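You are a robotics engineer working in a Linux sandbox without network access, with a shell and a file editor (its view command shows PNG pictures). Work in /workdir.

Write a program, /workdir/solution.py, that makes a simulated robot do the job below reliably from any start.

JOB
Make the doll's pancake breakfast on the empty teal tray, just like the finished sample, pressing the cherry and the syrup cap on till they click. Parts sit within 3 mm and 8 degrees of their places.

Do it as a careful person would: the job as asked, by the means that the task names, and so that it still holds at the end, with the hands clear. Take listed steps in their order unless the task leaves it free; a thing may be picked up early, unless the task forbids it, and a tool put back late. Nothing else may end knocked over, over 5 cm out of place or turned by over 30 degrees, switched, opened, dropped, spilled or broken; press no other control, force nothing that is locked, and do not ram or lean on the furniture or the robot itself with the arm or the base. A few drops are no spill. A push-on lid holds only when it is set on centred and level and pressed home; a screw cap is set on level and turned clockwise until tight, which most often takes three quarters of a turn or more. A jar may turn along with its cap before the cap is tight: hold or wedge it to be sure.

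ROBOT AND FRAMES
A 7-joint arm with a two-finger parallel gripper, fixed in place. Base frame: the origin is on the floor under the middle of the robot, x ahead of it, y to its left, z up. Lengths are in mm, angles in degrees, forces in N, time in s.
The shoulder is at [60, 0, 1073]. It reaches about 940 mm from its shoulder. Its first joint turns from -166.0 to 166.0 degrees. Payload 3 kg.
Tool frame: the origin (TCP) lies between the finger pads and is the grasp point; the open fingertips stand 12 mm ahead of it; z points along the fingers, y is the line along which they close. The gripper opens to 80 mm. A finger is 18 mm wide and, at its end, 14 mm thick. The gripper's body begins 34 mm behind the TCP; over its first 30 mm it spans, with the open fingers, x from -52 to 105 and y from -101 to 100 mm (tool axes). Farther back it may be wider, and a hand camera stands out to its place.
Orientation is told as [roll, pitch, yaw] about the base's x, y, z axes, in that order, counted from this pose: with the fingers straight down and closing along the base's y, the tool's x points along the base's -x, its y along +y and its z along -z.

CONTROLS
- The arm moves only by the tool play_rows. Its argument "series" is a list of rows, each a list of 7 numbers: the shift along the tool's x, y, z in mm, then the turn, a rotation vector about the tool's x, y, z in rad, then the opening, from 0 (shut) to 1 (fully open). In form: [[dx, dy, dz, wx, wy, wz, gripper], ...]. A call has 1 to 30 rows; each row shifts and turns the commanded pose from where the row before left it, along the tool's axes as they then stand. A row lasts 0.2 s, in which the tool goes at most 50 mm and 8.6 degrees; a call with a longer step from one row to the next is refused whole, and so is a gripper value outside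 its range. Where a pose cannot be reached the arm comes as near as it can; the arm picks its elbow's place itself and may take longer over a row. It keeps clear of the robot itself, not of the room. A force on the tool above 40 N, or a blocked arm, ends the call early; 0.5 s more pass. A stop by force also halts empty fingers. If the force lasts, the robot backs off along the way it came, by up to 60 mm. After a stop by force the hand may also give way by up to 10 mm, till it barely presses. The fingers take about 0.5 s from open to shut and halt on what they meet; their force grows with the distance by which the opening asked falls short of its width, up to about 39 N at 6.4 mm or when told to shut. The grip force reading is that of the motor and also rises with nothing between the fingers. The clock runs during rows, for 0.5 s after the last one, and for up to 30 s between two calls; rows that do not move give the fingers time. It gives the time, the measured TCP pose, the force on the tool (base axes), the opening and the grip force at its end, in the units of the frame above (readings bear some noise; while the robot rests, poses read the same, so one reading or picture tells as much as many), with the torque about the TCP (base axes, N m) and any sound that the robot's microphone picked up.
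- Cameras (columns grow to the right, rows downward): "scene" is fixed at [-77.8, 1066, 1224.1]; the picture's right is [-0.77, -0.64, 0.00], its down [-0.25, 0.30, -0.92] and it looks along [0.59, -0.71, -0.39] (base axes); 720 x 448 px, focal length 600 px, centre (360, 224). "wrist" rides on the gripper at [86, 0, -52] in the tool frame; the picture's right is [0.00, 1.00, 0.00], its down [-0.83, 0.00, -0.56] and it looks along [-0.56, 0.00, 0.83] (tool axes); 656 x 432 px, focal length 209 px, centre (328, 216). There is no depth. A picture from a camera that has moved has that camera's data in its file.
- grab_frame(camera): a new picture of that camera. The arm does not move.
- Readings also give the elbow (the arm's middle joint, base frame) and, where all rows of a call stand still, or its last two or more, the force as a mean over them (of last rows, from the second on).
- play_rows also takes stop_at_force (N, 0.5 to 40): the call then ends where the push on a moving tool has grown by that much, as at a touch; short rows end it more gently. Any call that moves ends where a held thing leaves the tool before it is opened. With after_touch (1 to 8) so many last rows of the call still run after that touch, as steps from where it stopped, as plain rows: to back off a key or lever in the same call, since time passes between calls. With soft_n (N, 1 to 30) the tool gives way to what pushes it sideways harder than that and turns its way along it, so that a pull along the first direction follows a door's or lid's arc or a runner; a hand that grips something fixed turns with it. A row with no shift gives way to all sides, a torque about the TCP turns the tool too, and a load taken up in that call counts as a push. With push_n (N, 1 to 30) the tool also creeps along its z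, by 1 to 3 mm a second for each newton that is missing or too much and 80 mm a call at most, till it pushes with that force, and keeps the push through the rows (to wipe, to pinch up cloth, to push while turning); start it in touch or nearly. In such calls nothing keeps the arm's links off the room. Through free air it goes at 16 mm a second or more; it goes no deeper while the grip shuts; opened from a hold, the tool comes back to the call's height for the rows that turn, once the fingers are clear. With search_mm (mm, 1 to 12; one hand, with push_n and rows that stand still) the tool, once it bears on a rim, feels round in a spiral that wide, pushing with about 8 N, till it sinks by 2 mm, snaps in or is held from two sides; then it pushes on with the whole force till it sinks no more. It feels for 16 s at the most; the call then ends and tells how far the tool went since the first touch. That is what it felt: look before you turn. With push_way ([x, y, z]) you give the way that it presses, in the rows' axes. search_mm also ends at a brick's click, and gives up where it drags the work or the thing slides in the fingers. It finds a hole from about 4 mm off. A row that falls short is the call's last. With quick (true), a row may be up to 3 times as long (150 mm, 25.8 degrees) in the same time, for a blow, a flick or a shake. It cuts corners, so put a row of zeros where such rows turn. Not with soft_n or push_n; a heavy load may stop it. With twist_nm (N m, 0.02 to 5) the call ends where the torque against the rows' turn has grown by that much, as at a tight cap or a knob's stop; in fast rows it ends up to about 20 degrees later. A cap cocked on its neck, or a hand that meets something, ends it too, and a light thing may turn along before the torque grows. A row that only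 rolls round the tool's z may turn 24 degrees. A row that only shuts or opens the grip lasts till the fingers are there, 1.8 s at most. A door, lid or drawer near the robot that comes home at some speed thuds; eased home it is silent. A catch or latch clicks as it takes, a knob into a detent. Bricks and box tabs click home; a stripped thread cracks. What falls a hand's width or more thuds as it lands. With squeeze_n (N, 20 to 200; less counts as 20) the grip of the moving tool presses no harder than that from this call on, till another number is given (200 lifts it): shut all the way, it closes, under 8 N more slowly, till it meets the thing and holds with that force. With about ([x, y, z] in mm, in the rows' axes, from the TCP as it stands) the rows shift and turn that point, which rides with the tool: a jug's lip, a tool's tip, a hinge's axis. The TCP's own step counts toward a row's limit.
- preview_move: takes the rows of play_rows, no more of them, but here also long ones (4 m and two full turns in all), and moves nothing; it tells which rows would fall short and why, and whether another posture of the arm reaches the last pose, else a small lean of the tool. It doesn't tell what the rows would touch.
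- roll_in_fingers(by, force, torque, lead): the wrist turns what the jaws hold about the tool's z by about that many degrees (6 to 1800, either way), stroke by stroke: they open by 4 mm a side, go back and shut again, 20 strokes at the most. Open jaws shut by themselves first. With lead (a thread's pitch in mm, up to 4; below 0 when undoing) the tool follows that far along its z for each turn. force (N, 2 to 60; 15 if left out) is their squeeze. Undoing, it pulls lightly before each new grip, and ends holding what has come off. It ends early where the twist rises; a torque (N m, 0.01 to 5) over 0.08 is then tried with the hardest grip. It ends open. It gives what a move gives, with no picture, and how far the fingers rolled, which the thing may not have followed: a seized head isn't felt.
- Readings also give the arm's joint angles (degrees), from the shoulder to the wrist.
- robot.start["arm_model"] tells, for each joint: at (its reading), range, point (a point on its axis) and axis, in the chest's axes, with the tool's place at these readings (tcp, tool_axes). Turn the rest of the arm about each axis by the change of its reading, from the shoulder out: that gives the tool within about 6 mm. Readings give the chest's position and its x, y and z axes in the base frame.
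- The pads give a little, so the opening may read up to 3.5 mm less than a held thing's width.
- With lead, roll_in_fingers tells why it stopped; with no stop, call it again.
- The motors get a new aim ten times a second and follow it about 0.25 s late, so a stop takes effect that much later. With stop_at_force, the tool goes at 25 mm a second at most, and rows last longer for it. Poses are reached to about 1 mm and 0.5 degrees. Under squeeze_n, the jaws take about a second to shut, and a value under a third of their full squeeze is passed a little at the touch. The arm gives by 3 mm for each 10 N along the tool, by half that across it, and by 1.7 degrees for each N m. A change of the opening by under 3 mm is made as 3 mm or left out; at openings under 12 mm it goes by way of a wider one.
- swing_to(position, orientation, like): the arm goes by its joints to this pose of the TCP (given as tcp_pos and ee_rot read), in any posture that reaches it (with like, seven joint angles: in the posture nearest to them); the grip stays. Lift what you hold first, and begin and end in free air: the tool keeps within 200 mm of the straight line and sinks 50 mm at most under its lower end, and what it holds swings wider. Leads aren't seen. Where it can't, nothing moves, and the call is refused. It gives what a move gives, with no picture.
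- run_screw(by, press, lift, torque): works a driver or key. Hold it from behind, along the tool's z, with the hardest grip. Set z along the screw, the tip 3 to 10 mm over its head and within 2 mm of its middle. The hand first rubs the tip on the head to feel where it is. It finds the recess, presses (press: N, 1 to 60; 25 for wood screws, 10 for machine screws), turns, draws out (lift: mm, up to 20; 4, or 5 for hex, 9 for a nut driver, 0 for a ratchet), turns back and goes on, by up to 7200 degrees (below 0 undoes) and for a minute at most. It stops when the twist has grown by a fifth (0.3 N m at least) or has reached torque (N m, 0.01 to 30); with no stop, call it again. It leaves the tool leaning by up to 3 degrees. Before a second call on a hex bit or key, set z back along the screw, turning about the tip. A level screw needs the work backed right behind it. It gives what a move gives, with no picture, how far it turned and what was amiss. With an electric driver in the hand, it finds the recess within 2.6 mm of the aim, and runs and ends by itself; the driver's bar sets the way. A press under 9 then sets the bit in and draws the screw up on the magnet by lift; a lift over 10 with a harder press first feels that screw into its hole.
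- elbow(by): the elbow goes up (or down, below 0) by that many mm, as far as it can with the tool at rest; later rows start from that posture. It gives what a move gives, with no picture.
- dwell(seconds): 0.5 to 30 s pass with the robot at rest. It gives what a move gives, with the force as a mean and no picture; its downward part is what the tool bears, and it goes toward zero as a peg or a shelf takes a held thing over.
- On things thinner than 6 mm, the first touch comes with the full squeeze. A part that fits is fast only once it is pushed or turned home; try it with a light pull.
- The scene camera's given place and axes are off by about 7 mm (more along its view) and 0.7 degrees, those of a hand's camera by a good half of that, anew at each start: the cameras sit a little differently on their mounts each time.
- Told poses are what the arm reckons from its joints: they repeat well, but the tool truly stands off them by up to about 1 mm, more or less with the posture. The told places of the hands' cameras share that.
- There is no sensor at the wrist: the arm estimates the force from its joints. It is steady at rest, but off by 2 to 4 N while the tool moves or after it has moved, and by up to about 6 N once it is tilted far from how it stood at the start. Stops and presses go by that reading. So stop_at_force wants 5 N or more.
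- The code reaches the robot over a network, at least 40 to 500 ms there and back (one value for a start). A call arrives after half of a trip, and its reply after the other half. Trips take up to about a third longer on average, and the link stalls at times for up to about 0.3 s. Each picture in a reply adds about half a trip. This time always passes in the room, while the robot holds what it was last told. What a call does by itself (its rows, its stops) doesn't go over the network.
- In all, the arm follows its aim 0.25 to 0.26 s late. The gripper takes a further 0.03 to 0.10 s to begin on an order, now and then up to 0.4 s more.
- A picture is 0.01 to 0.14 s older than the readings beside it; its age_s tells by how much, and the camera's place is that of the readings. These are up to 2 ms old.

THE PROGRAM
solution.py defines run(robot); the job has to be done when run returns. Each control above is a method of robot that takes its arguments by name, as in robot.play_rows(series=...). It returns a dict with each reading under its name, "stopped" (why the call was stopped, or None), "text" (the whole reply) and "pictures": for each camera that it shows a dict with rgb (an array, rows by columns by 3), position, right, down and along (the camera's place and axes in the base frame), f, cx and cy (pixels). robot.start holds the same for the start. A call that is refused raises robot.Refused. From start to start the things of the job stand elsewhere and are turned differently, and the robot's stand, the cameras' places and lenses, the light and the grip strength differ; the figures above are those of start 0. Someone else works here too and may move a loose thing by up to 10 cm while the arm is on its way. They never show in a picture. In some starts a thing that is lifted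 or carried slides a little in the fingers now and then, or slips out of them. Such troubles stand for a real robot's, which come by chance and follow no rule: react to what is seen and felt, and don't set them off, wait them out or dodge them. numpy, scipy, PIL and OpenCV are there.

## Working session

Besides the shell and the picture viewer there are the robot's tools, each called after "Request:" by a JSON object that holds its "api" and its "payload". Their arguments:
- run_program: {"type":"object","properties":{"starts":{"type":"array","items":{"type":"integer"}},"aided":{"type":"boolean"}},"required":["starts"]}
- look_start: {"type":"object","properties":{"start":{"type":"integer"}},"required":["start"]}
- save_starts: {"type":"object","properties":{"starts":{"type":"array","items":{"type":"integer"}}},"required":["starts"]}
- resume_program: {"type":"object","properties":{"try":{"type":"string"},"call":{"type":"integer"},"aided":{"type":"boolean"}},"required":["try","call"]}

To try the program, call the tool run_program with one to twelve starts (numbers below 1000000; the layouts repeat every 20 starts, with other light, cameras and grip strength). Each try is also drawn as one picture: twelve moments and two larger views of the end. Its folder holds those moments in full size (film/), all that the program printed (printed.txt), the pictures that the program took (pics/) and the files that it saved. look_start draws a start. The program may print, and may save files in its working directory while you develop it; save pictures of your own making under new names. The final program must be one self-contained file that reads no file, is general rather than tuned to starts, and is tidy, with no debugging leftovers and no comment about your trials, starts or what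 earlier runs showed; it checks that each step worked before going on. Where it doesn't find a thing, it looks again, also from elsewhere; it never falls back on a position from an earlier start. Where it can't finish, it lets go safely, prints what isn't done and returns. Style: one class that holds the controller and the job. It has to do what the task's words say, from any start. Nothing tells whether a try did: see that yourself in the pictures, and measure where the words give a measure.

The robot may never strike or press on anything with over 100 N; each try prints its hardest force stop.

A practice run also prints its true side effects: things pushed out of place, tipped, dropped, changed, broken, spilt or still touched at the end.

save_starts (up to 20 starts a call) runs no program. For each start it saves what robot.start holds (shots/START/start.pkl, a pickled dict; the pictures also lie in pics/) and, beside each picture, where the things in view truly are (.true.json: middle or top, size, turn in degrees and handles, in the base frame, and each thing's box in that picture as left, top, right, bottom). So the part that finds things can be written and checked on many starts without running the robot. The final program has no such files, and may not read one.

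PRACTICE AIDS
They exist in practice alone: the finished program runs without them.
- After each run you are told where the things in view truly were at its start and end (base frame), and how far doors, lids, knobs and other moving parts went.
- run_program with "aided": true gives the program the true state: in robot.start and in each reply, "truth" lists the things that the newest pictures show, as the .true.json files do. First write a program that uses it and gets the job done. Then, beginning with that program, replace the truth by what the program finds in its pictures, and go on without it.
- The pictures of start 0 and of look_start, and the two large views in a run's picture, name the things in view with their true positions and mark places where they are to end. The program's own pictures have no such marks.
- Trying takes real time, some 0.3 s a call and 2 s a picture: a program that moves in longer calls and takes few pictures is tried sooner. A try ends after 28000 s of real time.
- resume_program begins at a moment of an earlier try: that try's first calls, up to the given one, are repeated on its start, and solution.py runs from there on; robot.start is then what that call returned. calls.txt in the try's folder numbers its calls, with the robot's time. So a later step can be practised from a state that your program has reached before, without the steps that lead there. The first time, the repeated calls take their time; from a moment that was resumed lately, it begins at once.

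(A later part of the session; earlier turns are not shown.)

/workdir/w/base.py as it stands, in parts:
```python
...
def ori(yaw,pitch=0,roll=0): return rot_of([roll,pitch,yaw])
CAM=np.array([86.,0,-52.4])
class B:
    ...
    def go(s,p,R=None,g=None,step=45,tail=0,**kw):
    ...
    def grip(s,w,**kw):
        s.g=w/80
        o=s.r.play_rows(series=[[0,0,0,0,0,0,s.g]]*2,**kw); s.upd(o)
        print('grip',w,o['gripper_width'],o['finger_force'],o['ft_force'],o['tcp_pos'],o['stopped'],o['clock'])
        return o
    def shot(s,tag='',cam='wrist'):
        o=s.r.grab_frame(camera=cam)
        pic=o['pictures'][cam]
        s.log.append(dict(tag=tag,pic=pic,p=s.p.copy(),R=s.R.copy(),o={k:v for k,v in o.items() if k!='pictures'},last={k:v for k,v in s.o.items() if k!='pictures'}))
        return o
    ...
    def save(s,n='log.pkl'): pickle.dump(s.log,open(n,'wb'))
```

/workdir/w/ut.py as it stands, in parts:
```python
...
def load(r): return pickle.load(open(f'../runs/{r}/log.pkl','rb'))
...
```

View /workdir/w/a.png

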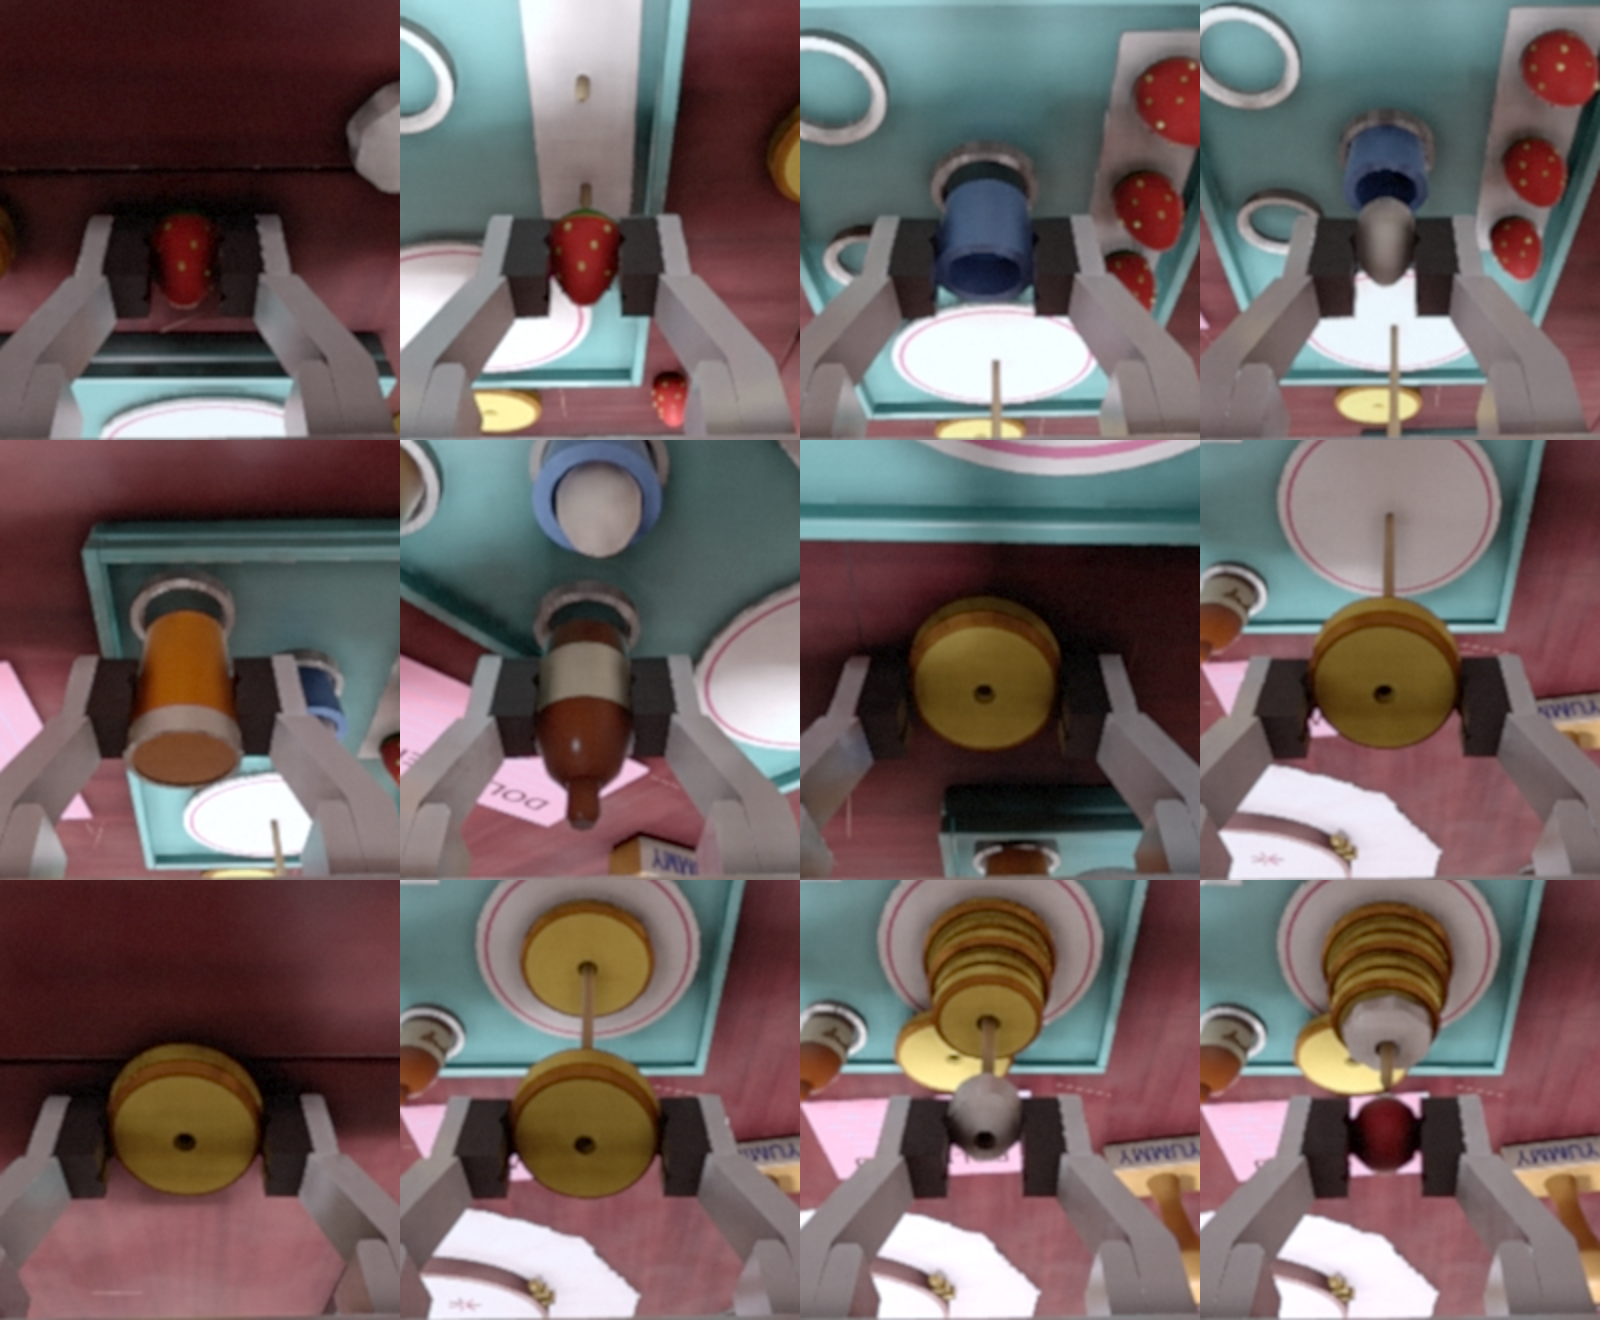

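```bash
cd /workdir; python3 -c "
import json,numpy as np
P=[]
for s in range(20):
    d=json.load(open(f'shots/{s}/pics/000_scene.true.json'))['things']
    a=np.radians(d[0]['yaw']); R=np.array([[np.cos(a),np.sin(a)],[-np.sin(a),np.cos(a)]])
    Q=np.array([R@(np.array(t['centre'][:2])-d[0]['centre'][:2]) for t in d[1:]]); P+=list(Q)
    r=np.array([t['size'][0]/2 for t in d[1:]])
    D=np.linalg.norm(Q[:,None]-Q[None],axis=2)-r[:,None]-r[None]+np.eye(15)*999
    dt=np.linalg.norm(np.maximum(np.abs(Q)-[110,65],0),axis=1)-r
    print(s,(R@(np.array([60,0])-d[0]['centre'][:2])).round(),Q.min(0).round(),Q.max(0).round(),D.min().round(),dt.min().round())
"
cat > w/exp2.py <<'EOF'
def run(robot):
    b=B(robot)
    tr=robot.start['truth']
    b.log.append(dict(tag='start',start=robot.start))
    T=np.array([*tr[0]['centre'][:2],760.]); ty=tr[0]['yaw']; a=np.radians(ty)
    u=np.array([np.cos(a),np.sin(a),0]); v=np.array([-np.sin(a),np.cos(a),0]); Z=np.array([0,0,1.])
    az=lambda p: np.degrees(np.arctan2(p[1],p[0]-60))
    def camat(c,yaw,pitch,tag):
        R=ori(yaw,pitch); b.go(c-R@CAM,R,tail=1); b.shot(tag)
    for uu in (-200,0,170,330):
        c=T+u*uu-v*130+Z*220
        camat(c,az(c),15,'survey')
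    for rel,w in ((-60,80),(30,20),(110,50),(190,80)):
        b.go(T+Z*120,ori(az(T)+rel),g=w/80,tail=1); b.shot('calib')
    b.go(T+Z*130,ori(az(T)+90))
    n=0
    for k,t in enumerate(tr[1:]):
        c=np.array([*t['centre'][:2],760.]); w=t['size'][0]
        if np.linalg.norm(c[:2]-[60,0])>770 or (c-T)@u<-100 : continue
        print('=====',t['name'],t['centre'])
        def tell(tag):
            x=b.o['truth']; x=[y for y in x if y['name']==t['name']]
            if not x: print('   T',tag,None); return None
            x=min(x,key=lambda y:np.linalg.norm(np.array(y['centre'])[:2]-b.p[:2]))
            print('   T',tag,t['name'],(b.R.T@(np.array(x['centre'])-b.p)).round(1),'tilt',x['tilt'],x['centre'],b.o['gripper_width'],b.o['finger_force']); return x
        yaw=ty+180 if (c-T)@u>-60 else az(c)
        if (c-T)@u<130: yaw=ty+90
        b.go(c+Z*130,ori(yaw),g=min(1,(w+16)/80)); b.go(c+Z*70,ori(yaw),tail=1); b.shot('pre '+t['name'])
        x=tell('pre')
        if x is None: b.go(c+Z*130); continue
        c=np.array([*x['centre'][:2],760.]); b.go(c+Z*70)
        tip=1 if 'foam' in t['name'] else 3 if 'err' in t['name'] else 8
        b.go(c+Z*(tip+12+10)); b.go(c+Z*(tip+12),step=4)
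        b.grip(w-4 if 'foam' in t['name'] else w-6); tell('grip')
        b.go(c+Z*40,step=20); tell('lift1')
        b.go(c+Z*130,step=30); tell('lift2')
        b.go(T+Z*130,ori(ty+135),step=40); tell('carry')
        if k%2==0: b.shot('held '+t['name'])
        b.go(c+Z*130,ori(yaw),step=40); tell('back')
        b.go(c+Z*(tip+12+10),step=30); tell('low')
        b.go(c+Z*(tip+12),step=3,stop_at_force=6); b.grip(w+10); b.go(c+Z*130); tell('end')
    b.shot('end','scene')
    b.save()
EOF
cat w/base.py w/exp2.py > solution.py
```

```text
0 [ -18. -688.] [-202. -171.] [397.  74.] 27.0 20.0
1 [ 133. -638.] [-275. -152.] [397.  35.] 24.0 22.0
2 [ -68. -537.] [-246. -181.] [445.  52.] 28.0 24.0
3 [  94. -590.] [-168. -171.] [461.  69.] 32.0 32.0
4 [  83. -538.] [-198. -169.] [455.  62.] 38.0 24.0
5 [ -42. -689.] [-175. -165.] [438.  66.] 31.0 25.0
6 [ -33. -699.] [-185. -198.] [430.  52.] 24.0 20.0
7 [  33. -588.] [-168. -156.] [397.  87.] 29.0 26.0
8 [ -63. -580.] [-183. -168.] [396.  63.] 26.0 21.0
9 [ -18. -588.] [-300. -165.] [421.  59.] 19.0 31.0
10 [  48. -535.] [-159. -181.] [406.  81.] 32.0 19.0
11 [ 114. -533.] [-164. -169.] [399.  73.] 30.0 19.0
12 [ -52. -685.] [-216. -159.] [391.  77.] 34.0 19.0
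13 [  34. -591.] [-260. -160.] [430.  51.] 25.0 26.0
14 [  87. -474.] [-349. -199.] [380.  27.] 40.0 23.0
15 [ -19. -685.] [-168. -166.] [387.  46.] 27.0 30.0
16 [ 132. -637.] [-175. -180.] [402.  54.] 22.0 24.0
17 [  33. -638.] [-151. -174.] [435.  49.] 23.0 21.0
18 [ 133. -537.] [-310. -182.] [429.  40.] 21.0 23.0
19 [ -68. -488.] [-170. -171.] [384.  59.] 27.0 18.0
```

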